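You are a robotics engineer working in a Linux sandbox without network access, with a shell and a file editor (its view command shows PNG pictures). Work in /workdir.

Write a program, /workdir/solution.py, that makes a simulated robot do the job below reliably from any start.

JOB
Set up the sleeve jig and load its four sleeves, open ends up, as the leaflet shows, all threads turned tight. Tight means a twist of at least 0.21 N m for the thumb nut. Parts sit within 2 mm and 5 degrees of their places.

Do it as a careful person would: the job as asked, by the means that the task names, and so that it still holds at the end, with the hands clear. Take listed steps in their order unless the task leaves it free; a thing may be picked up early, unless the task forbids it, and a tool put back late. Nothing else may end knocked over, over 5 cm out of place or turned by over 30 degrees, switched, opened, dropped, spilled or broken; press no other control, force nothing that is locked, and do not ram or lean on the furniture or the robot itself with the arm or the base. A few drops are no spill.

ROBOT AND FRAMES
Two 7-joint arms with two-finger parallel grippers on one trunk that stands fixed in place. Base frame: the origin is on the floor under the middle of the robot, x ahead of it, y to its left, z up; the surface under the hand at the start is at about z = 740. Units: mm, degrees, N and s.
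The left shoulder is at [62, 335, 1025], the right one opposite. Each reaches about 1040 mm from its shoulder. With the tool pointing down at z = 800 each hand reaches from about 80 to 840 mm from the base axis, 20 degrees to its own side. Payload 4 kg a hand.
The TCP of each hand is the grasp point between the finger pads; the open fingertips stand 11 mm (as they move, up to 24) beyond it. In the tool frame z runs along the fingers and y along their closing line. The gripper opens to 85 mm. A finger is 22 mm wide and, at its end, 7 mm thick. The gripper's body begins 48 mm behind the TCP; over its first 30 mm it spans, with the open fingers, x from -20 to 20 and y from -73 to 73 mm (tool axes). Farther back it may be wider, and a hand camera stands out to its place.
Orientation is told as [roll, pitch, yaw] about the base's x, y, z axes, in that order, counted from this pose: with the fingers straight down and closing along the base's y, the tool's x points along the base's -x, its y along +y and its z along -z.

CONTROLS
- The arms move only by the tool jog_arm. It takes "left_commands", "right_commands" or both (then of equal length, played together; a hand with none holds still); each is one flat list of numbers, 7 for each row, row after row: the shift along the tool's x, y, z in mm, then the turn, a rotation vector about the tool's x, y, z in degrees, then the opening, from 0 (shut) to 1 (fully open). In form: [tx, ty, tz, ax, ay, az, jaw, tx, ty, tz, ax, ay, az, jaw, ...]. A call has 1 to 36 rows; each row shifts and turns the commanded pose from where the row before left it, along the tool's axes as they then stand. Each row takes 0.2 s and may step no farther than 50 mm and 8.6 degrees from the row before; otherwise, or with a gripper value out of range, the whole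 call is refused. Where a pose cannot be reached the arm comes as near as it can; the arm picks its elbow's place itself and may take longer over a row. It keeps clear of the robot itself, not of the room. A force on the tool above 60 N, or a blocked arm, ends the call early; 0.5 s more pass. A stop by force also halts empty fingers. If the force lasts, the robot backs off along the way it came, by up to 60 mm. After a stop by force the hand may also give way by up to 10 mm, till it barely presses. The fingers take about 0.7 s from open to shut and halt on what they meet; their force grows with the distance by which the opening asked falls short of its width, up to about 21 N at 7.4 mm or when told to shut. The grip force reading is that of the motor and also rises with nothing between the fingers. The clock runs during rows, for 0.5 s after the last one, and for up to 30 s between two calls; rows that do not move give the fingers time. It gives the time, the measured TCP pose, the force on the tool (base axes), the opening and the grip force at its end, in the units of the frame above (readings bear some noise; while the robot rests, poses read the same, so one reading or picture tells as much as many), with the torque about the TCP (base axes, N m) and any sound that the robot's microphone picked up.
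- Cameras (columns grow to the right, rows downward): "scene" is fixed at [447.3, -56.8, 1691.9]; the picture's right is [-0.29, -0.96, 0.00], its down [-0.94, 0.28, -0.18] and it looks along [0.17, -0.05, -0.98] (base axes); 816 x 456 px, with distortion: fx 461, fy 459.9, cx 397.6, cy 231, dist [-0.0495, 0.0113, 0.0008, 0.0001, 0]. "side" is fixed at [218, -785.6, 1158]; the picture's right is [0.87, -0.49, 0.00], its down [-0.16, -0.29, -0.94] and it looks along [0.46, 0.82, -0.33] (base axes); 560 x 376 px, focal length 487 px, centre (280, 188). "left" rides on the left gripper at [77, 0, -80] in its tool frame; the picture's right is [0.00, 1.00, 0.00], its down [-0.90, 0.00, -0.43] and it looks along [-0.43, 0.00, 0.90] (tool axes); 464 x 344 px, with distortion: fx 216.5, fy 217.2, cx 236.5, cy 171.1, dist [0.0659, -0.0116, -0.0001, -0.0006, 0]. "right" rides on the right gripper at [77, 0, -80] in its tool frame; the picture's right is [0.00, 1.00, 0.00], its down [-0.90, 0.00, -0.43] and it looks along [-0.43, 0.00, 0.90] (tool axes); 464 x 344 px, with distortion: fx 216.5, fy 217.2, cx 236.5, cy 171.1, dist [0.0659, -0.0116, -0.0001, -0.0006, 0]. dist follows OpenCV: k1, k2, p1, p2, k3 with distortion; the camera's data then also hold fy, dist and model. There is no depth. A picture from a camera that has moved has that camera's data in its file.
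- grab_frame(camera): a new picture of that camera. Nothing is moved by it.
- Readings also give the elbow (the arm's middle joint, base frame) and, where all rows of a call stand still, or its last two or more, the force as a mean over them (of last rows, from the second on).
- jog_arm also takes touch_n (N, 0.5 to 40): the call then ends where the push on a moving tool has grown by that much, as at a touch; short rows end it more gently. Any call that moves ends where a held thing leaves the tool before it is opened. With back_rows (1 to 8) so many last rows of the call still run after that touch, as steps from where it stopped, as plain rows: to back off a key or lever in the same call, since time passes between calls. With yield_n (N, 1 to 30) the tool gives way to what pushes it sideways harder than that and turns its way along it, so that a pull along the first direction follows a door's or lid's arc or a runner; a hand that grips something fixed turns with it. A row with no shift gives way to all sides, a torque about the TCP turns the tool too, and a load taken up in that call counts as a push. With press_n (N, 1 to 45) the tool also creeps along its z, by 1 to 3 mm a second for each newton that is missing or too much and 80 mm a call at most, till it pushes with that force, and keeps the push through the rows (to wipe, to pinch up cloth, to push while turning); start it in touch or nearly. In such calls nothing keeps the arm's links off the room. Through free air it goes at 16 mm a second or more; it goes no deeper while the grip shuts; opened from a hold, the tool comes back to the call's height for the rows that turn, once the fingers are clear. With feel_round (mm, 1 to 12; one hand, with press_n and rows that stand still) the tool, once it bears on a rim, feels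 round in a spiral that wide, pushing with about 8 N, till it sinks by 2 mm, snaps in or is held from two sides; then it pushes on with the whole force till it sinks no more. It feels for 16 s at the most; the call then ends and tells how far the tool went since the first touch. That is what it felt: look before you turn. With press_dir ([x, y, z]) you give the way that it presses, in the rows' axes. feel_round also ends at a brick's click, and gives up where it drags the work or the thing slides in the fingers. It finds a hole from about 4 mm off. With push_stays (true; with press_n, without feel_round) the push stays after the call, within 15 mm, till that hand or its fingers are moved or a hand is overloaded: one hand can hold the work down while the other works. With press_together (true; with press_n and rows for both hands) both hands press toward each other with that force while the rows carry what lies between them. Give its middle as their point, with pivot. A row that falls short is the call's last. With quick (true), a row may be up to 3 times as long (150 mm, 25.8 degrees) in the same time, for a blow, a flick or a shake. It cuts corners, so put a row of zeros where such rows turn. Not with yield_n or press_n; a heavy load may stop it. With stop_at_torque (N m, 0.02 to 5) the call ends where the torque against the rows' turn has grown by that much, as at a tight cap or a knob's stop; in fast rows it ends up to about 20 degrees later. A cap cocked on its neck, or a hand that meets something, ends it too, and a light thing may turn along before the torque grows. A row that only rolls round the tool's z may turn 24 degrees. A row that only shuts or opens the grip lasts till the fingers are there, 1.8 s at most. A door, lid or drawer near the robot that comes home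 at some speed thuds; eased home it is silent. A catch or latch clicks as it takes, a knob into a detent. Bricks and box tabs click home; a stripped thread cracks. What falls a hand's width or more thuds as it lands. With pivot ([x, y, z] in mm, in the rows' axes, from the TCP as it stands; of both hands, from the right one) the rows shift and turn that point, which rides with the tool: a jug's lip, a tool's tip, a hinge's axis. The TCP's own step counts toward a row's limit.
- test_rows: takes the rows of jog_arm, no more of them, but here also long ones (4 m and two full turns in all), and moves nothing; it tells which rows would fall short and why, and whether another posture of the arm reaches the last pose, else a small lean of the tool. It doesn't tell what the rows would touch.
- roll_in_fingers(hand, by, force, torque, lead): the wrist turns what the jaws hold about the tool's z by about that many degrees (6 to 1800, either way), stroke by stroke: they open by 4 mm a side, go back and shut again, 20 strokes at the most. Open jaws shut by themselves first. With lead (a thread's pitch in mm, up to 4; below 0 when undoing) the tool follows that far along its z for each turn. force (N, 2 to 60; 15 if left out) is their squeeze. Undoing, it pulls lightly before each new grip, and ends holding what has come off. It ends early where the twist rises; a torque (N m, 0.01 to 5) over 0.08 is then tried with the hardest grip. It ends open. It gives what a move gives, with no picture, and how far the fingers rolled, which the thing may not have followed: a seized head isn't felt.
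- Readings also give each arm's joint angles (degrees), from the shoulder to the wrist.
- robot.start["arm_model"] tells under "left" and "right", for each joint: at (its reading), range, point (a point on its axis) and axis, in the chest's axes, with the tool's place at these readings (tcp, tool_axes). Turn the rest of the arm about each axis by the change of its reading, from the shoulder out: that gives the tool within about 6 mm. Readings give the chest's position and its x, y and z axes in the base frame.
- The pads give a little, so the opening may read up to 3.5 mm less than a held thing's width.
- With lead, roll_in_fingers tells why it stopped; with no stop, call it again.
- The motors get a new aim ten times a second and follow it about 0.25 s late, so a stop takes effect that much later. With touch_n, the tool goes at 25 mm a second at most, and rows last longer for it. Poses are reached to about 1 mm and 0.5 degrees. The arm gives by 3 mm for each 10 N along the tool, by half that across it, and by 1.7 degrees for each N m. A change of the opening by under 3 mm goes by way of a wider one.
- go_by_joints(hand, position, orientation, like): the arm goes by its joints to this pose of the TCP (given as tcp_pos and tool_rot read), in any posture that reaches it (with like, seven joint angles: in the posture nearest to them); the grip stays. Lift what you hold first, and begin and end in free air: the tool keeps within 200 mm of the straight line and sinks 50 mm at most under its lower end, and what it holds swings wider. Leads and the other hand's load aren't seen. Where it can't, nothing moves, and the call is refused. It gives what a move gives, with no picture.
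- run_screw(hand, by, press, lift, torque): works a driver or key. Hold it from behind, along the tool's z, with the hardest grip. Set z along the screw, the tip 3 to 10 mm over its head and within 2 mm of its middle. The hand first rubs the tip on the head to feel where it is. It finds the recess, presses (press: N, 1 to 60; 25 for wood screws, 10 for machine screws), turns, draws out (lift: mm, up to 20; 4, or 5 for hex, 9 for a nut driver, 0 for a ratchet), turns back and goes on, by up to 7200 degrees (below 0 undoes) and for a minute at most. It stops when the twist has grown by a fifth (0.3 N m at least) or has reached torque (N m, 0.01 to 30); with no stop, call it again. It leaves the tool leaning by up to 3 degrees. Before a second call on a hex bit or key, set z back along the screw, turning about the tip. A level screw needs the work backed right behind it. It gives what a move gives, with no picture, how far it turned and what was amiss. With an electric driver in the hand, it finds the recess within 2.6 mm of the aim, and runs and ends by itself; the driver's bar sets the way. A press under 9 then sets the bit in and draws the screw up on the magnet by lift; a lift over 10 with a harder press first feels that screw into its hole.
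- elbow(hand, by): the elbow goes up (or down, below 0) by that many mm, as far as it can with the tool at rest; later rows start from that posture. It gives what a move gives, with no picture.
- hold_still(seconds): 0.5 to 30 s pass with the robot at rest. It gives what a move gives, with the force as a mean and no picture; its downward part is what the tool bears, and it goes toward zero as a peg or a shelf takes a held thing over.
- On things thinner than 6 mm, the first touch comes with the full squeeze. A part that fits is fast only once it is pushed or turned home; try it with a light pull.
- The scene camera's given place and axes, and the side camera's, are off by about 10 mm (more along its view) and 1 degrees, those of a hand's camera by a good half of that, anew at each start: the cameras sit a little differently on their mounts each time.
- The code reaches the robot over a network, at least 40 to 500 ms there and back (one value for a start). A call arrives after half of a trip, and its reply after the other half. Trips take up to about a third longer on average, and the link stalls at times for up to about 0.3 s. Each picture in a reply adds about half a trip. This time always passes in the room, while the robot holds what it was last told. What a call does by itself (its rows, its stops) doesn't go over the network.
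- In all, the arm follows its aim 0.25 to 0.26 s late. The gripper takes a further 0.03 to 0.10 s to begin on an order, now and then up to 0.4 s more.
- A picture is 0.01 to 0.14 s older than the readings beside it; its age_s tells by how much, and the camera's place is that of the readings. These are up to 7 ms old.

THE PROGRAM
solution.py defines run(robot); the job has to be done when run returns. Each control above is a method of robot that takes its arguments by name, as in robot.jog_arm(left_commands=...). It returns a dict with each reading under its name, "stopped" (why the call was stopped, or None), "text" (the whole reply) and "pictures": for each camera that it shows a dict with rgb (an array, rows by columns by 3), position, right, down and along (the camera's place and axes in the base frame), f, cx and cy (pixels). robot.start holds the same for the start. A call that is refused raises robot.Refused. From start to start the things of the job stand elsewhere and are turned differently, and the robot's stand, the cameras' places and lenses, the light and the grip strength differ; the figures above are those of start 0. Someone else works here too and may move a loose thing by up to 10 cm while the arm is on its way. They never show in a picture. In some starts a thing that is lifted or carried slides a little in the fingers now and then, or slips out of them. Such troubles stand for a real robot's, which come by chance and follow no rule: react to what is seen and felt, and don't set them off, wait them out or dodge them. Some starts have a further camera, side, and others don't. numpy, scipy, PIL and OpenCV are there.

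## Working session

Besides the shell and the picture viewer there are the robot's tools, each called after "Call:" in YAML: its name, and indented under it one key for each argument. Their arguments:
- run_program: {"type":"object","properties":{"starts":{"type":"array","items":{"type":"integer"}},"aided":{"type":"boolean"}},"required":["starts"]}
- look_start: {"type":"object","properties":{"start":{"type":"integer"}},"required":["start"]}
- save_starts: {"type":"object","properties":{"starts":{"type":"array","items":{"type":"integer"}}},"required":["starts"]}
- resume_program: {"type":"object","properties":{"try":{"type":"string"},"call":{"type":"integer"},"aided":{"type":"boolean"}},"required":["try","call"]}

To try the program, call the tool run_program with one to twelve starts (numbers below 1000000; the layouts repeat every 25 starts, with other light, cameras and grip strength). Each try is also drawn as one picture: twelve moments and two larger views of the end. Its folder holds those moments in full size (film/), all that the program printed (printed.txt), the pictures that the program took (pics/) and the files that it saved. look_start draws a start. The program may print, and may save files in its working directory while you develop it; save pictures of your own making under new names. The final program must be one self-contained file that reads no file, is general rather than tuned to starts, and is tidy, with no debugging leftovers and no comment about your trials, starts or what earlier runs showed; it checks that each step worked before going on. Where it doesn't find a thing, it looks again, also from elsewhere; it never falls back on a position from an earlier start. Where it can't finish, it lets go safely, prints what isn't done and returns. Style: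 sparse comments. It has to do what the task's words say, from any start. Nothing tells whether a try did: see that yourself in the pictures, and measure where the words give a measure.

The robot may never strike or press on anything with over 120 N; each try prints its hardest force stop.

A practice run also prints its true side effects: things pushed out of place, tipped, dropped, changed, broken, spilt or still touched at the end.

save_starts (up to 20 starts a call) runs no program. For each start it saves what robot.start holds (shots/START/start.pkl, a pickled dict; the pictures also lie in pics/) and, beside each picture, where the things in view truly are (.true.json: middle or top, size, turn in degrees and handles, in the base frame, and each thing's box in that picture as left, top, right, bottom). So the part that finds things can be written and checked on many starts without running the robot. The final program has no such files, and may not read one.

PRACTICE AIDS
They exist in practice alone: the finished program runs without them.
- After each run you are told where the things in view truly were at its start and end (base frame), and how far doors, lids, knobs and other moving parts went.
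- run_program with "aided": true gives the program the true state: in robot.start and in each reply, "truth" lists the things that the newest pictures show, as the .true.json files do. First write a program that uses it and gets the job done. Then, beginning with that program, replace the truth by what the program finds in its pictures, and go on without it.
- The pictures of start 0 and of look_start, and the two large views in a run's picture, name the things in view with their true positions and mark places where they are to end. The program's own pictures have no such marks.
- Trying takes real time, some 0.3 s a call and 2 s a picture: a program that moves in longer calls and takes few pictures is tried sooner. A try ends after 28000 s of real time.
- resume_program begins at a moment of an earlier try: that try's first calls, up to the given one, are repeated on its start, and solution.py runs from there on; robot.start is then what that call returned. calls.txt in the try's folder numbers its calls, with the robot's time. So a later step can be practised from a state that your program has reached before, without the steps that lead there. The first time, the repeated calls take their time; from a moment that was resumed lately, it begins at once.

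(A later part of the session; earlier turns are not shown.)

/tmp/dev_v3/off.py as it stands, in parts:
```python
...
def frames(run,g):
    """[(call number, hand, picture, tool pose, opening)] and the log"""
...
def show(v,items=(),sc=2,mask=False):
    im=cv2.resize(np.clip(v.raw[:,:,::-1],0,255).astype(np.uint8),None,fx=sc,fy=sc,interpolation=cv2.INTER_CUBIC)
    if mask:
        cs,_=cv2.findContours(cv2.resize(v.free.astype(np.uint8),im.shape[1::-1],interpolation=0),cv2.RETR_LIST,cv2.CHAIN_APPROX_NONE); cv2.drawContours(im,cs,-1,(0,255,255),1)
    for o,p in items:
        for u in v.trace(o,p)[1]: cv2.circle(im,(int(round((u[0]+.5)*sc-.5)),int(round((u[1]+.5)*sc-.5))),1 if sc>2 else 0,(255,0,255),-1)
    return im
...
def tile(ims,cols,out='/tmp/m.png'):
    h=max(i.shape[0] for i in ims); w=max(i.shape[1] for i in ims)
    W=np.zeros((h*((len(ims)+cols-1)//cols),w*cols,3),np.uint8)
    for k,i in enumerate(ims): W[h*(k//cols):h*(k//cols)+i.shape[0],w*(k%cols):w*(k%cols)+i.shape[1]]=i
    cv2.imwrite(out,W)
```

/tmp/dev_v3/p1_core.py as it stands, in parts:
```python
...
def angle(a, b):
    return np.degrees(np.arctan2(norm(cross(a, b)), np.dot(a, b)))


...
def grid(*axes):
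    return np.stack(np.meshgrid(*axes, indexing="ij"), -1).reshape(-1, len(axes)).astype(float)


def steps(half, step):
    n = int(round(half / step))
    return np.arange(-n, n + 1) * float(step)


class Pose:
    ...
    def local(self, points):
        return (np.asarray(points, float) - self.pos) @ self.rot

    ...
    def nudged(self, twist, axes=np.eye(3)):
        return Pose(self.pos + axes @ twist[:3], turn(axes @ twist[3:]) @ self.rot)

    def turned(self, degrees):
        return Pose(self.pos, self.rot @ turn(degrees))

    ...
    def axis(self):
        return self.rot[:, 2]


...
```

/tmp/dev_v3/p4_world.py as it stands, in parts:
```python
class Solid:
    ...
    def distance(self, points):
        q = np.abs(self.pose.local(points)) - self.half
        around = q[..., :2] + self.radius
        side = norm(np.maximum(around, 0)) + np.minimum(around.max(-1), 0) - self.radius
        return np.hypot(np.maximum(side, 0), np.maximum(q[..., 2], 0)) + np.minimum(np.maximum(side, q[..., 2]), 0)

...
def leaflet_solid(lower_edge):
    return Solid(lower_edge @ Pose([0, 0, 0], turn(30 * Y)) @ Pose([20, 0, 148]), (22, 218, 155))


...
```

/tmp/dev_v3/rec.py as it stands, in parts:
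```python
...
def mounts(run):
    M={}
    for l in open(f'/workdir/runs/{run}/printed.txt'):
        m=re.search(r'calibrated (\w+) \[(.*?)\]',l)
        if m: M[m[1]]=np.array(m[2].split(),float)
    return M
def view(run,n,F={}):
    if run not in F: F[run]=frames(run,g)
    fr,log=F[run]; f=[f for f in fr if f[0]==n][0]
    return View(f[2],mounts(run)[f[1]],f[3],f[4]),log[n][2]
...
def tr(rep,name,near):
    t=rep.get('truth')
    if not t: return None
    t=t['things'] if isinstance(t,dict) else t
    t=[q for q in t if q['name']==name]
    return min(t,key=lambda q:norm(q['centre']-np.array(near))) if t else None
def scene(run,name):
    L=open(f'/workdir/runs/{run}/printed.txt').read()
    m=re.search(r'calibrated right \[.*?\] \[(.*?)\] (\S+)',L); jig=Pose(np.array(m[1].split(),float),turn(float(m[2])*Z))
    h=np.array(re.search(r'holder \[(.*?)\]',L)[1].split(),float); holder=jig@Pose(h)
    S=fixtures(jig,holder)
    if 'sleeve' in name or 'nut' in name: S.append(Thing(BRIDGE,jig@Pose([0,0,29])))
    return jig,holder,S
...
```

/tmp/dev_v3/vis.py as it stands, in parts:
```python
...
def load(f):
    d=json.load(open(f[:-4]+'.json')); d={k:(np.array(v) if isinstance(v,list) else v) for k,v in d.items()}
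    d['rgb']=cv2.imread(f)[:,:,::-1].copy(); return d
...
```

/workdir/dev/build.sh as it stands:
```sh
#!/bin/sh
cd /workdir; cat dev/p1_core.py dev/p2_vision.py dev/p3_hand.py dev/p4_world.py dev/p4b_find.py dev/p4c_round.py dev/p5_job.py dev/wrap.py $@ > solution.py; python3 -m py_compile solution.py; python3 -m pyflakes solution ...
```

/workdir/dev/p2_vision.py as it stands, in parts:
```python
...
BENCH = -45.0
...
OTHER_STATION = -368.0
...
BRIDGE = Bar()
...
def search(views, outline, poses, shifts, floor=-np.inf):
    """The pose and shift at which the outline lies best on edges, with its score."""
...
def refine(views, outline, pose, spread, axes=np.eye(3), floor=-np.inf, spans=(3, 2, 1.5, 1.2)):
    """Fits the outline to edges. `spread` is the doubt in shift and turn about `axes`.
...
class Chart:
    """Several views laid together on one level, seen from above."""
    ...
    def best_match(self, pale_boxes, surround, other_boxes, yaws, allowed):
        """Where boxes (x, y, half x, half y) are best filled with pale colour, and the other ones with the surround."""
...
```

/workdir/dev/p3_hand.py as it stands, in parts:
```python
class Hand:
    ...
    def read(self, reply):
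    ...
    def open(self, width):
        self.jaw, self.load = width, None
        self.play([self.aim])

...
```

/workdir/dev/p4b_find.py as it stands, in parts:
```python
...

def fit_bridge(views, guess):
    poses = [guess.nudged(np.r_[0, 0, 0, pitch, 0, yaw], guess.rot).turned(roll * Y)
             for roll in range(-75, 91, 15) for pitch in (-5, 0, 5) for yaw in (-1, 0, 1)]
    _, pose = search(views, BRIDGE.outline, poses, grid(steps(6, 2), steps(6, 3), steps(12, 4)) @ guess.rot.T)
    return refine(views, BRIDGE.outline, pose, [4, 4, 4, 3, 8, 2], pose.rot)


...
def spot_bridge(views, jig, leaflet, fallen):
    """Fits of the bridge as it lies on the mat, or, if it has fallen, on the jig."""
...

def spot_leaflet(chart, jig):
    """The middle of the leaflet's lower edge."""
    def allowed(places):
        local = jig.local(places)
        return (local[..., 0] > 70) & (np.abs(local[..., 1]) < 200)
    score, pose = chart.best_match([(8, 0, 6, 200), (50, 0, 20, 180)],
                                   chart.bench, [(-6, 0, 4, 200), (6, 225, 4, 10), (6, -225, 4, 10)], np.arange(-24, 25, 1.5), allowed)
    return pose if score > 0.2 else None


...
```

View /workdir/runs/013_start43/film.png

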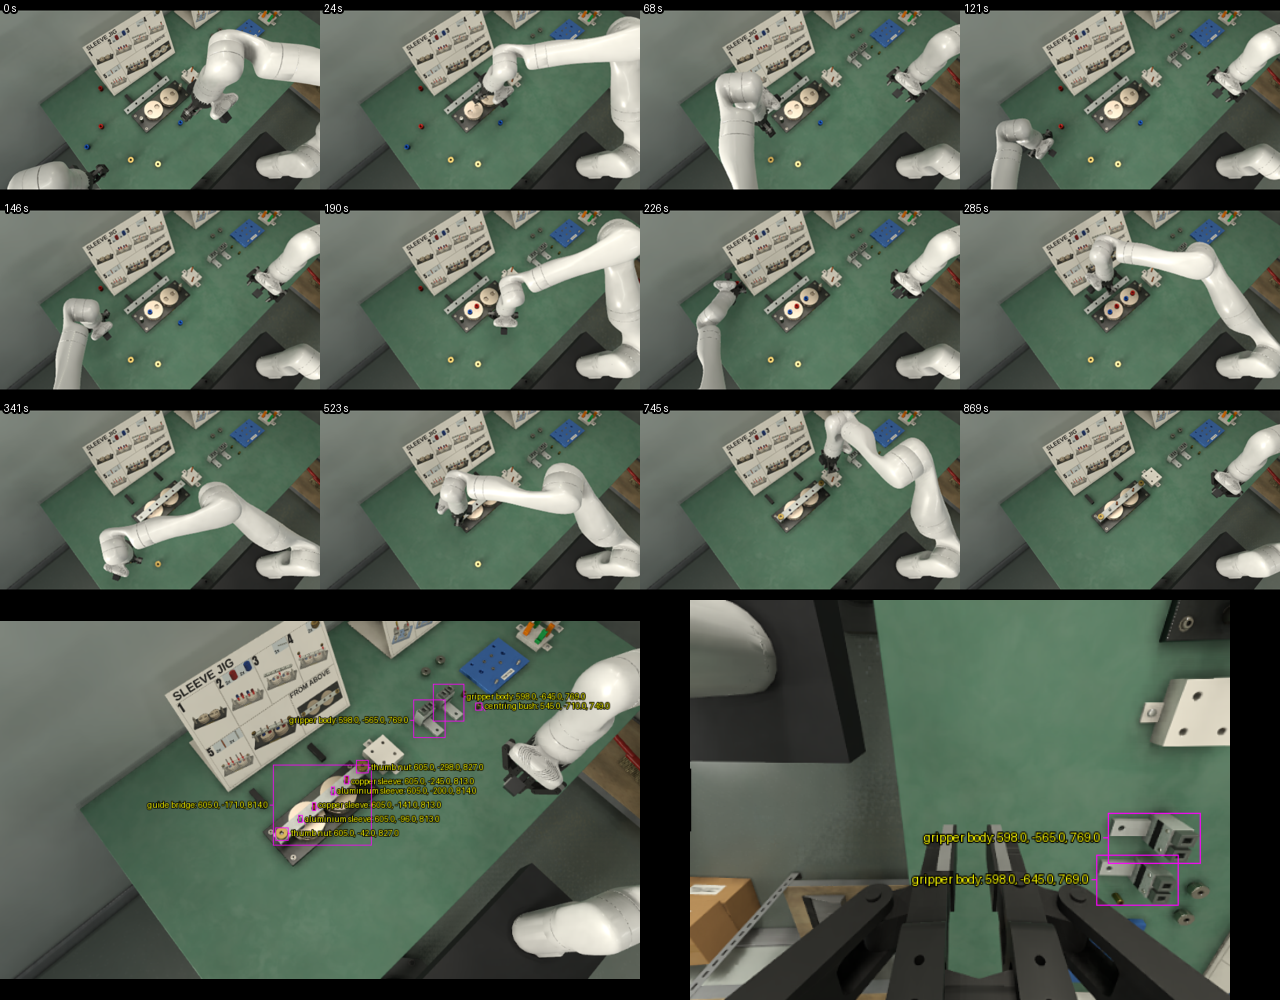

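```bash
cd /workdir && echo 43; awk '/^\[184/,/^\[212 574\] gap/' runs/013_start43/printed.txt | cut -c1-200; echo 49; grep -n "bridge\|holder\|dislodge\|grip plan" runs/013_start49/printed.txt | cut -c1-200 | head -24; echo 31; awk '/^\[78 /,/^\[106 /' runs/013_start31/printed.txt | cut -c1-200; echo 44;  awk '/^\[41 /,/^\[69 /' runs/013_start44/printed.txt | cut -c1-200; grep calibrated runs/013*/printed.txt
```

```text
43
[184 530] seated? thumb nut 128 mm left of the middle [-0. -0.  0.] 0.62 1.0 open 1.0 truth-est [-0.7  0.2  0.2] tilt 0 yaw 176.0
[184 530] ----- thumb nut 128 mm right of the middle
[184 530] grip plan right [403.7  34.4 765.1] -120.0 [ 0.  0. -0.] (28.0, 46) -40.55 slant 0.0
[186 534] examined thumb nut [402.5  34.3 747.8] [0. 0. 1.] 0.57 1.0 truth-est [-0.5  0.7  0.2] tilt 0 yaw -115.0
thumb nut 128 mm right of the middle: the fingers missed the thumb nut
[194 546] ----- thumb nut 128 mm right of the middle
[196 548] noticed thumb nut [433.6 -25.1 747.8] 0.62
[196 548] grip plan right [433.6 -25.1 765.1] -90.0 [-0. -0.  0.] (28.0, 46) -22.88 slant 0.0
[198 553] examined thumb nut [433.8 -25.4 747.9] [-0.  0.  1.] 0.49 1.0 truth-est [-0.8 -0.6  0.1] tilt 0 yaw -111.0
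[206 566] kept 0.49 slid 0.54 [0.3 0.1 0. ] [ 0.1  4.9 -0. ] 2.2
[206 566] held thumb nut [-0.1  0.1 -0.1] [-0.   0.6  0. ] truth-est [0.  0.3 0.6] tilt 1 yaw -111.0 jig [-0.1 -0.4 -0. ] -0.03 0.93
[212 574] gap 6.55 [0.6 0.6 0.8]
49
3:[24 57] holder [  10.1 -225.   -18.9] 0.86 leaflet [208.  86. -42.]
14:[24 57] bridge [ 673.8 -200.1  751.7] [-1.2 -9.3  3.5] 0.38 truth-est [-2.8  0.1  6.3] tilt 5 yaw -88.0
16:[24 57] grip plan left [545.6 248.3 777.4] 15.0 [ 0. -0.  0.] (22.0, 40) -106.82 slant 0.0
23:[43 110] grip plan left [407.   56.7 777.4] -15.0 [-0.  0.  0.] (22.0, 40) -50.9 slant 0.0
30:[61 137] grip plan left [707.6 211.7 777.3] 30.0 [ 0. -0.  0.] (22.0, 40) -95.97 slant 0.0
37:[76 161] grip plan left [620.7  56.9 778.9] 30.01 [-5.   8.7  0. ] (22.0, 40) -39.93 slant 10.0
43:[93 187] ----- guide bridge
44:[97 195] bridge [ 669.2 -131.9  763.7] [ 4.6 13.8  1.7] 0.32 truth-est [  1.8 -68.1  -5.7] tilt 5 yaw -88.0
45:[100 209] bridge [ 667.4 -220.5  748.9] [ 0.6 70.9  7.8] 0.5 truth-est [ 3.6 20.5  9.1] tilt 5 yaw -88.0
46:[100 209] dislodge right [ 664.4 -220.5  800.5] -0.0 [ 0. -0.  0.] [1. 0. 0.] 186.43
47:guide bridge: the guide bridge could not be gripped where it was
48:[108 254] ----- guide bridge
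49:[112 262] bridge [ 671.8 -210.7  759. ] [-5.2 -3.4  2.3] 0.61 truth-est [-0.8 10.7 -1. ] tilt 5 yaw -88.0
50:[112 262] grip plan right [ 670.  -184.7  769.2] 92.34 [-5.1 -3.5  0. ] (np.float64(30.000000000000227), 48) 61.28 slant 0.0
51:[114 276] examined guide bridge [ 671.8 -199.4  758.6] [-0.1  0.1  1. ] 0.89 1.0 truth-est [-0.8 -0.6 -0.6] tilt 5 yaw -88.0
52:[114 276] grip plan right [ 670.1 -173.4  768.8] 92.34 [-5.3 -3.3  0. ] (np.float64(30.00000000000034), 48) 55.33 slant 0.0
53:[116 278] examined guide bridge [ 671.5 -199.5  758.8] [-0.1  0.1  1. ] 0.89 1.0 truth-est [-0.5 -0.5 -0.8] tilt 5 yaw -88.0
55:[124 291] held guide bridge [-0.  -0.4 -0. ] [-0.  -0.3  0.3] truth-est [-0.9 -1.  -0.8] tilt 1 yaw -90.0 jig [0.4 0.1 0. ] -0.04 0.95
57:[129 298] seated? guide bridge [ 0.1 -0.1  0.1] 0.83 1.0 open 1.0 truth-est [ 0.2 -1.  -0. ] tilt 0 yaw -90.0
59:[129 298] grip plan right [515.4 135.2 765.3] 105.0 [ 0.  0. -0.] (28.0, 46) -55.43 slant 0.0
69:[161 505] grip plan right [700.7  45.2 766.9] -135.0 [ 7.1 -7.1  0. ] (28.0, 46) 130.41 slant 10.0
74:[174 534] grip plan right [390.8  -8.  765.3] -120.0 [-0.  0.  0.] (28.0, 46) -14.78 slant 0.0
84:[201 719] grip plan right [ 586.8 -324.9  817.6] 75.0 [-0. -0.  0.] (7.4, 25) 62.82 slant 0.0
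91:[218 746] grip plan right [ 542.8 -325.   817.6] 75.0 [-0. -0.  0.] (7.4, 25) 64.47 slant 0.0
31
[78 193] seated? blue nest 30 mm right of the middle [-0.1 -0.2  0.4] 0.61 1.0 open 1.97 truth-est [ 1.6 -0.7  0.6] tilt 0 yaw 128.0
[78 193] ----- red nest 74 mm right of the middle
[78 193] grip plan left [751.3 116.4 779.9] 0.0 [  0. -20.   0.] (22.0, 40) -32.95 slant 20.0
[80 197] examined red nest [756.  117.2 753.1] [-0. -0.  1.] 0.52 0.83 truth-est [ 2.  -1.2 -0.1] tilt 0 yaw 32.0
[91 215] kept 0.71 slid 0.72 [-1.1  0.1 -0.7] [-0.  -3.6  0. ] 3.18
[91 215] held red nest [-0.3  0.1 -0.2] [-0.   0.7  0. ] truth-est [ 2.1 -0.5  0.1] tilt 0 yaw 16.0 jig [ 1.3 -0.1  0.1] -0.13 0.66
[93 219] gap 10.94 [-1.1  0.6  0.8]
[94 220] gap 11.34 [-0.5  0.1  0.6]
[98 225] kept 0.72 slid 0.73 [-0.9  0.2 -0.6] [-0.  -3.5  0. ] 3.0
[98 225] held red nest [-0.2  0.1 -0.1] [ 0.1  0.6 -0. ] truth-est [ 1.3 -0.6 -0.3] tilt 1 yaw 16.0 jig [ 1.5 -0.1  0.1] -0.13 0.68
[100 229] gap 11.64 [-0.6  1.   0.5]
[101 231] gap 11.34 [-0.6  0.   0.7]
[103 235] gap 0.94 [0.4 0.7 0.9]
[106 238] seated? red nest 74 mm right of the middle [0.  0.1 0.8] 0.6 1.0 open 1.42 truth-est [ 1.6 -0.9  0.3] tilt 0 yaw 17.0
44
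[41 113] seated? blue nest 74 mm left of the middle [ 0.2  0.1 -0.2] 0.82 1.0 open 3.61 truth-est [-0.9  0.1  0.2] tilt 0 yaw -94.0
[41 113] ----- red nest 30 mm left of the middle
[41 113] grip plan left [703.7  33.9 780.1] 135.0 [-14.1 -14.2   0. ] (22.0, 40) -38.45 slant 20.0
[43 118] examined red nest [707.1  30.8 753.3] [ 0. -0.  1.] 0.88 1.0 truth-est [-1.1  0.2 -0.3] tilt 0 yaw -167.0
[53 134] kept 0.62 slid 0.7 [-3.8 -0.2 -0.9] [  0.  -16.3   0. ] 12.35
[53 134] held red nest [-0.2 -0.2 -0.2] [-0.  0. -0.] truth-est [-0.2  0.1  0.1] tilt 0 yaw 178.0 jig [0.2 0.1 0.1] -0.0 0.86
[57 140] gap 10.6 [-0.3  0.8  0.1]
[58 141] gap 11.0 [0.3 0.6 1.1]
[62 145] kept 0.61 slid 0.7 [-4.1 -0.1 -0. ] [ -0.  -16.1  -0. ] 12.05
[62 145] held red nest [-0.  -0.2 -0. ] [-0.  -0.1 -0. ] truth-est [ 0.1 -0.2 -0.2] tilt 1 yaw 178.0 jig [-0.   0.2  0.1] 0.0 0.88
[66 152] gap 0.31 [-0.7  0.6  0.4]
[69 155] seated? red nest 30 mm left of the middle [0.2 0.2 1.4] 0.88 1.0 open 0.77 truth-est [-0.9 -0.  -1.4] tilt 0 yaw 178.0
runs/013_start31/printed.txt:[13 29] calibrated right [-0.2 -1.3  3.5  0.1  0.9 -0.5] [654.4 -69.1 784.9] 0.07 0.62
runs/013_start31/printed.txt:[19 51] calibrated right [ 0.  -0.8  3.   0.2  0.8 -0.4] [654.4 -69.2 785.1] -0.1 0.64
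runs/013_start31/printed.txt:[30 86] calibrated left [3.  0.  2.9 0.8 0.3 0.3] [653.5 -69.2 784. ] -0.09 0.82
runs/013_start43/printed.txt:[13 27] calibrated right [-3.1  2.6 -7.9 -0.3  0.  -0.1] [ 605.4 -170.1  784.8] 0.03 0.61
runs/013_start43/printed.txt:[19 48] calibrated right [-3.3  2.6 -7.9 -0.3  0.1 -0.1] [ 605.6 -170.2  784.8] -0.03 0.63
runs/013_start43/printed.txt:[30 81] calibrated left [ 5.5 -2.7  3.5  0.4  0.5  0.5] [ 606.3 -169.7  784.7] -0.08 0.76
runs/013_start44/printed.txt:[13 28] calibrated right [ 0.6 -1.9 -5.5 -0.9  0.4  0.2] [ 655.  -170.1  785.3] -0.01 0.8
runs/013_start44/printed.txt:[24 60] calibrated left [-6.5  1.8  4.4 -0.3 -0.1  0.3] [ 655.6 -170.2  785. ] -0.01 0.89
runs/013_start49/printed.txt:[13 27] calibrated right [-2.4  4.1 -2.6 -0.5  0.   0.3] [ 554.7 -120.   785. ] -0.0 0.84
runs/013_start49/printed.txt:[24 57] calibrated left [-0.8  4.8 -4.8  1.1  0.1 -0. ] [ 555.  -119.5  784.1] -0.01 0.78
```

```bash
cd /workdir && cat > /tmp/t53.py <<'E'
exec(open('/workdir/dev/rec.py').read())
run=sys.argv[1]; 
fr,log=frames(run,g)
L=open(f'/workdir/runs/{run}/printed.txt').read()
ends=[int(m[1]) for m in re.finditer(r'\[(\d+) \d+\] bridge \[',L)]
jig,holder,S=scene(run,'x')
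ims=[]
for n in [f[0] for f in fr if f[0]<=ends[0]]+ends[1:]:
    v,rep=view(run,n); q=tr(rep,'guide bridge',jig.pos)
    im=show(v,[],1); cv2.putText(im,str(n),(5,15),0,.5,(0,0,255),2); ims.append(im)
tile(ims,4)
E
python3 /tmp/t53.py 013_start49
```

```text
(no output)
```

View /tmp/m.png

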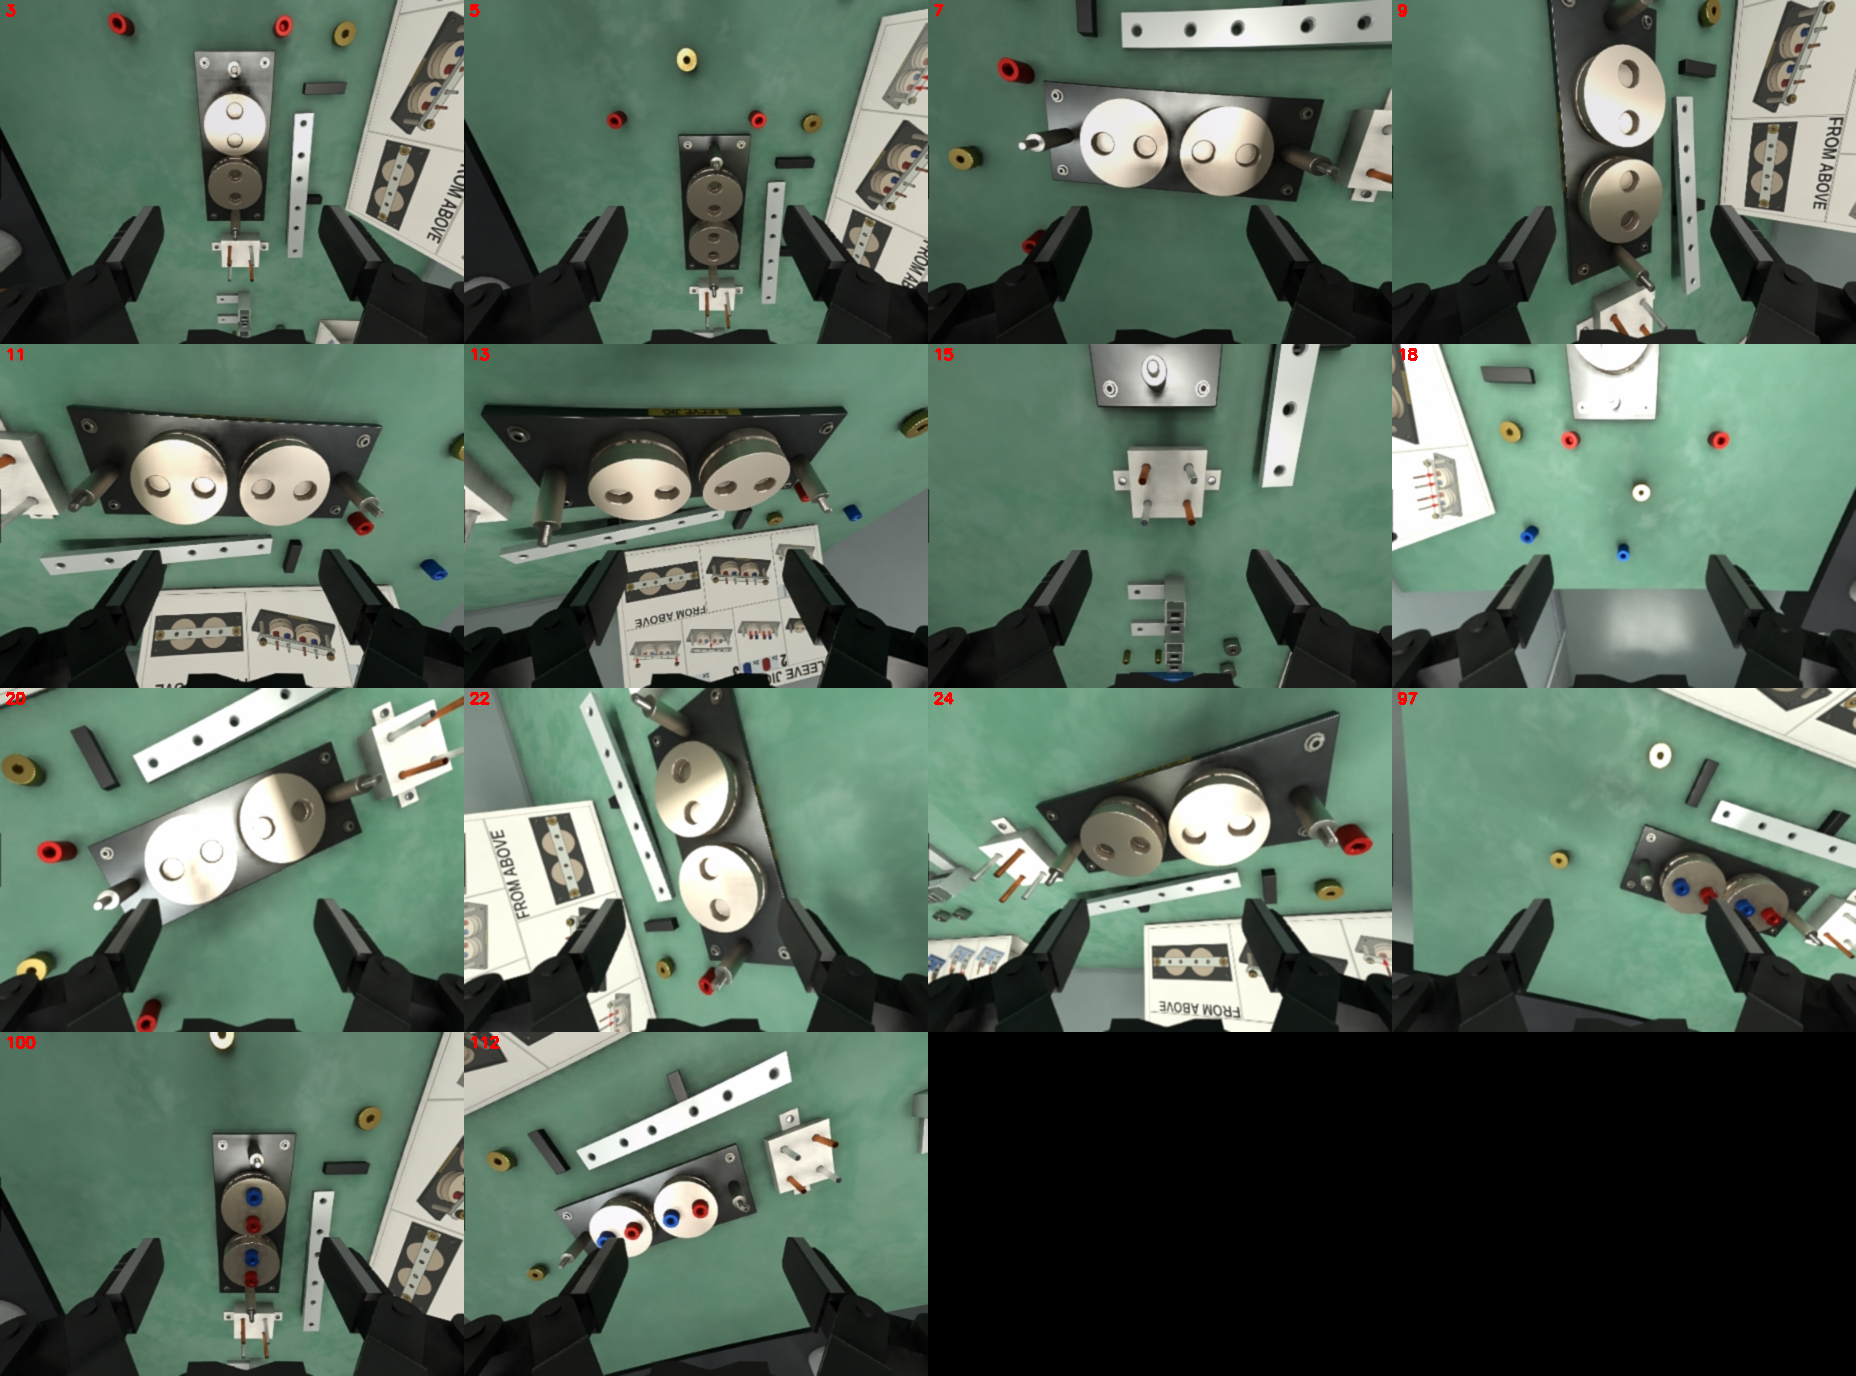

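```bash
cd /workdir && cat > /tmp/t54.py <<'E'
exec(open('/workdir/dev/rec.py').read())
import json
for run in sys.argv[1:]:
    fr,log=frames(run,g)
    L=open(f'/workdir/runs/{run}/printed.txt').read()
    m=re.search(r'\[(\d+) \d+\] holder \[',L)
    if not m: continue
    end=int(m[1]); s=int(run.split('start')[1])%25
    T=[q for f in glob.glob(f'/workdir/shots/{s}/pics/*.true.json') for q in (lambda t:t['things'] if isinstance(t,dict) else t)(json.load(open(f)))]
    q=[q for q in T if q['name']=='guide bridge'][0]
    jig,holder,S=scene(run,'x')
    lf=re.search(r'leaflet \[(.*?)\]',L); leaflet=leaflet_solid(jig@Pose(np.array(lf[1].split(),float) if lf else [170,0,-45]))
    V=[view(run,f[0])[0] for f in fr if f[0]<=end]
    sets=[V,V[:2]]
    extra=[int(m[1]) for m in re.finditer(r'\[(\d+) \d+\] bridge \[',L)][1:]
    for n in extra:
        ns=[f[0] for f in fr if f[0]<=n][-2:]
        vs=[view(run,k) for k in ns]; t=tr(vs[-1][1],'guide bridge',jig.pos)
        if t: sets.append(([v for v,_ in vs],t))
    for vs in sets:
        t=q
        if isinstance(vs,tuple): vs,t=vs
        t0=time.time(); out=[]
        for pose,sup in spot_bridge(vs,jig,leaflet,len(vs)<6):
            out.append(f"{sup:.2f} {pose.pos-t['centre']} tilt {angle(pose.axis*np.sign(pose.axis[2]),Z):.0f}/{t['tilt']}")
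            if sup>0.5: break
        print(run,len(vs),' | '.join(out),round(time.time()-t0,1),flush=True)
E
R=$(ls runs | grep -E "^(007|009|01)"); echo $R | xargs -P 2 -n 7 python3 /tmp/t54.py 2>&1 | sort
```

```text
009_start22 11 0.55 [0.41 0.38 0.06] tilt 2/0 14.8
009_start22 2 0.67 [-0.52  0.51  1.38] tilt 1/0 5.2
009_start4 11 0.69 [ 0.02  1.01 -0.1 ] tilt 2/0 13.5
009_start4 2 0.52 [  5.53 107.34  12.31] tilt 62/0 5.6
010_start5 11 0.71 [ 0.27 -1.23 -0.87] tilt 2/0 14.3
010_start5 2 0.62 [-0.62  1.96  0.45] tilt 3/0 5.5
010_start8 11 0.65 [-0.58  0.82 -0.92] tilt 41/42 15.7
010_start8 2 0.50 [-0.97  0.85  0.67] tilt 29/42 | 0.46 [-2.46  4.45  1.92] tilt 19/42 | 0.49 [-1.09  1.1   0.83] tilt 28/42 30.6
010_start8 2 0.53 [  3.81 -14.44   4.29] tilt 76/90 5.3
011_start16 11 0.72 [0.91 0.39 0.07] tilt 2/0 14.4
011_start16 2 0.77 [0.22 0.5  0.81] tilt 2/0 5.6
011_start33 11 0.51 [ 0.66  1.44 -0.32] tilt 39/42 18.7
011_start33 2 0.40 [0.47 1.49 2.54] tilt 28/42 | 0.48 [-27.88   0.2   37.34] tilt 65/42 | 0.42 [-0.16  2.38  3.84] tilt 28/42 34.1
012_start41 11 0.60 [-0.28  0.15 -1.08] tilt 1/0 15.9
012_start41 2 0.67 [-0.96  1.19  0.87] tilt 3/0 5.9
012_start41 2 0.67 [-1.01  0.13  0.83] tilt 2/0 5.7
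012_start58 11 0.68 [-0.08 -1.25 -0.08] tilt 40/42 18.9
012_start58 2 0.52 [-0.73 -0.38  1.37] tilt 21/42 6.1
012_start58 2 0.69 [ 0.1  -0.71 -0.  ] tilt 3/180 6.7
013_start31 14 0.55 [-0.5   0.79 -0.51] tilt 2/0 20.5
013_start31 2 0.65 [-0.79  1.28 -0.11] tilt 3/0 5.2
013_start43 14 0.46 [-0.27 -0.65  1.09] tilt 30/31 20.4
013_start43 2 0.59 [-1.16  1.06  3.67] tilt 25/31 5.9
013_start44 11 0.74 [ 0.11 -0.18  0.18] tilt 1/0 16.9
013_start44 2 0.72 [-0.27 -0.57  0.42] tilt 3/0 7.6
013_start49 11 0.38 [ 2.62  0.07 -6.13] tilt 9/5 17.7
013_start49 2 0.35 [-1.16 68.    5.62] tilt 10/5 | 0.54 [ 79.61 201.89  28.44] tilt 65/5 18.8
013_start49 2 0.52 [ -2.89 -32.88  -9.08] tilt 71/5 6.2
013_start49 2 0.59 [-5.31 -7.05 -9.87] tilt 73/5 5.9
013_start49 2 0.60 [  0.54 -10.56   0.89] tilt 6/5 6.1
```

```bash
cd /workdir && python3 - <<'E'
p='dev/p4b_find.py'; s=open(p).read()
a=s.index('def fit_bridge'); b=s.index('def spot_leaflet')
s=s[:a]+'''def fits_of_bridge(views, guess, max_pitch, max_yaw):
    """Searches by turns for the bridge's attitude, its place along its length and its roll, from several first rolls."""
    def best(poses, *shifts):
        return search(views, BRIDGE.outline, poses, grid(*shifts) @ guess.rot.T)[1]

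    def tilts(pose, pitches, yaws):
        return [pose.nudged(np.r_[0, 0, 0, pitch, 0, yaw], guess.rot) for pitch in pitches for yaw in yaws]
    for first_roll in (0, 45, -45):
        pose = best(tilts(guess.turned(first_roll * Y), steps(max_pitch, 3), steps(max_yaw, 1.2)), steps(10, 2), [0], steps(18, 3))
        for reach in (120, 9):
            pose = search(views, BRIDGE.outline, [pose], steps(reach, 1.5)[:, None] * pose.rot[:, 1])[1]
            pose = best([pose.turned(roll * Y) for roll in steps(48, 12)], steps(6, 1.5), [0], steps(8, 2))
            pose = best(tilts(pose, steps(3, 1.5), steps(0.7, 0.7)), steps(2, 1), steps(2, 2), steps(6, 2))
        yield refine(views, BRIDGE.outline, pose, [4, 4, 4, 3, 8, 2], pose.rot)


def spot_bridge(views, jig, leaflet, fallen):
    """Fits of the bridge as it lies on the mat, or, if it has fallen, on the jig."""
    def allowed(places):
        return (leaflet.distance(places) > 12) & (jig.local(places)[..., 1] > OTHER_STATION)
    body, around = [(0, 0, 9, 135)], [(-24, 0, 4, 135), (24, 0, 4, 135), (0, 156, 12, 5), (0, -156, 12, 5)]
    chart = Chart(views, jig.pos, jig.pos[2] + BENCH + 20)
    score, guess = chart.best_match(body, chart.bench, around, np.arange(-90, 90, 2), allowed)
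    if score > 0.25:
        yield from fits_of_bridge(views, guess, 6, 2.4)
    for level in (15, -15) if fallen else ():
        chart = Chart(views, jig.pos, jig.pos[2] + level, 330)
        yield from fits_of_bridge(views, chart.best_match(body, 1 - chart.pale, around, np.arange(-90, 90, 2), allowed)[1], 21, 6)


'''+s[b:]
open(p,'w').write(s)
p='/tmp/t54.py'; s=open(p).read()
s=s.replace("spot_bridge(vs,jig,leaflet,len(vs)<6)","spot_bridge(vs,jig,leaflet,False)").replace("            if sup>0.5: break\n","")
open(p,'w').write(s)
E
R=$(ls runs | grep -E "^(009|01)"); echo $R | xargs -P 2 -n 6 python3 /tmp/t54.py 2>&1 | sort
```

```text
009_start22 11 0.56 [ 0.51  0.13 -0.08] tilt 2/0 | 0.29 [-14.83   0.04  -7.59] tilt 60/0 | 0.56 [ 0.47  0.12 -0.01] tilt 2/0 18.8
009_start22 2 0.67 [-0.52  0.51  1.38] tilt 1/0 | 0.66 [  0.64  -6.58 -14.96] tilt 63/0 | 0.66 [-0.35  0.47  1.08] tilt 1/0 6.4
009_start4 11 0.69 [-0.02  0.71 -0.07] tilt 2/0 | 0.41 [ -1.24   0.25 -24.24] tilt 44/0 | 0.69 [-0.02  0.68 -0.07] tilt 2/0 20.0
009_start4 2 0.60 [ 1.35  4.76 -1.83] tilt 6/0 | 0.23 [  2.14  96.56 -21.4 ] tilt 67/0 | 0.59 [ 1.92  4.11 -2.87] tilt 6/0 6.0
010_start5 11 0.70 [ 0.26 -0.82 -0.85] tilt 2/0 | 0.49 [ -0.45  -0.93 -25.54] tilt 44/0 | 0.70 [ 0.26 -0.74 -0.85] tilt 2/0 16.6
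010_start5 2 0.64 [ 0.36  1.27 -1.19] tilt 4/0 | 0.43 [ -6.71  -9.67 -24.12] tilt 65/0 | 0.65 [ 0.24  1.4  -0.99] tilt 4/0 6.1
010_start8 11 0.65 [-0.59  0.86 -0.94] tilt 41/42 | 0.30 [-20.23  -9.07  -4.34] tilt 74/42 | 0.65 [-0.6   0.86 -0.94] tilt 41/42 18.6
010_start8 2 0.35 [ -2.45 -12.16   4.69] tilt 43/90 | 0.60 [0.31 9.78 8.32] tilt 77/90 | 0.57 [0.4  6.78 9.3 ] tilt 76/90 7.1
010_start8 2 0.49 [-0.93  1.11  0.61] tilt 29/42 | 0.36 [-18.84  -3.05 -11.14] tilt 70/42 | 0.49 [-0.96  1.24  0.63] tilt 28/42 7.3
011_start16 11 0.71 [0.91 0.44 0.06] tilt 2/0 | 0.47 [ -6.43  -1.89 -17.56] tilt 41/0 | 0.71 [0.9  0.44 0.07] tilt 2/0 19.5
011_start16 2 0.76 [0.35 0.54 0.62] tilt 2/0 | 0.70 [-11.02  -1.56 -10.86] tilt 61/0 | 0.76 [0.6  0.38 0.26] tilt 2/0 7.2
011_start33 11 0.52 [ 0.68  0.71 -0.17] tilt 40/42 | 0.39 [ -7.39  -0.19 -20.75] tilt 48/42 | 0.52 [ 0.69  0.76 -0.18] tilt 40/42 18.9
011_start33 2 0.43 [0.24 1.72 2.94] tilt 28/42 | 0.67 [ -4.49  -1.77 -18.04] tilt 74/42 | 0.44 [-0.01  1.8   3.69] tilt 29/42 6.9
012_start41 11 0.60 [-0.31  0.04 -1.03] tilt 1/0 | 0.53 [ -7.66  -1.13 -19.41] tilt 42/0 | 0.60 [-0.23 -0.02 -0.99] tilt 2/0 18.5
012_start41 2 0.68 [-1.64  1.05 -0.12] tilt 3/0 | 0.68 [-1.16  1.15  0.57] tilt 3/0 | 0.59 [17.21  2.89  0.82] tilt 54/0 6.9
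012_start41 2 0.70 [-1.63  0.25  1.68] tilt 2/0 | 0.62 [ -8.91   0.48 -17.64] tilt 61/0 | 0.71 [-1.17 -0.08  1.08] tilt 2/0 6.0
012_start58 11 0.68 [-0.09 -1.16 -0.08] tilt 40/42 | 0.43 [ -8.     0.12 -21.23] tilt 47/42 | 0.69 [-0.09 -1.17 -0.07] tilt 40/42 20.4
012_start58 2 0.51 [-0.65 -0.38  2.2 ] tilt 28/42 | 0.56 [ -3.49  -4.59 -16.7 ] tilt 65/42 | 0.51 [-0.72 -0.38  2.34] tilt 28/42 6.2
012_start58 2 0.70 [-0.03 -0.68 -0.27] tilt 3/180 | 0.69 [-0.1  -0.86 -0.39] tilt 3/180 | 0.67 [ 7.09  2.66 -6.79] tilt 74/180 6.5
013_start31 14 0.57 [-0.54  0.2  -0.44] tilt 2/0 | 0.38 [-12.07   0.49 -10.92] tilt 58/0 | 0.55 [-0.5   0.7  -0.46] tilt 2/0 22.6
013_start31 2 0.62 [ 3.19 -0.17 -5.8 ] tilt 5/0 | 0.84 [ -1.53  -8.25 -27.83] tilt 57/0 | 0.63 [ 1.79 -0.43 -3.84] tilt 4/0 6.3
013_start43 14 0.45 [-0.37 -0.16  1.19] tilt 29/31 | 0.45 [-0.3   0.13  1.14] tilt 30/31 | 0.45 [-0.38  0.06  1.22] tilt 29/31 24.5
013_start43 2 0.55 [-0.91  2.83  3.45] tilt 26/31 | 0.60 [-1.4   1.35  4.39] tilt 24/31 | 0.58 [-1.19  1.15  3.79] tilt 25/31 6.9
013_start44 11 0.74 [ 0.11 -0.19  0.17] tilt 1/0 | 0.43 [ -6.7   -5.06 -19.56] tilt 45/0 | 0.74 [ 0.11 -0.18  0.18] tilt 1/0 18.3
013_start44 2 0.72 [-0.11 -0.68  0.2 ] tilt 3/0 | 0.67 [ -3.38  -3.12 -11.24] tilt 68/0 | 0.72 [-0.55 -0.18  0.92] tilt 3/0 6.3
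013_start49 11 0.61 [ 0.26 -0.05 -0.58] tilt 5/5 | 0.25 [ -4.34  -2.87 -19.53] tilt 46/5 | 0.61 [ 0.25  0.1  -0.59] tilt 5/5 20.1
013_start49 2 0.45 [ 0.11 12.2   9.81] tilt 16/5 | 0.56 [ 0.48  2.57 -2.04] tilt 5/5 | 0.53 [1.52 9.3  6.26] tilt 6/5 6.1
013_start49 2 0.64 [ 0.74 -0.36 -1.73] tilt 6/5 | 0.60 [-13.92  -9.53 -12.38] tilt 71/5 | 0.65 [ 0.73 -0.54 -1.66] tilt 6/5 7.9
013_start49 2 0.69 [ 1.79 -2.03 -3.37] tilt 12/5 | 0.48 [-15.27 -10.8  -13.91] tilt 76/5 | 0.70 [ 0.92 -0.9  -2.05] tilt 9/5 7.3
013_start49 2 0.81 [0.22 0.26 0.31] tilt 7/5 | 0.80 [0.18 0.29 0.32] tilt 6/5 | 0.81 [0.19 0.27 0.29] tilt 6/5 7.0
```

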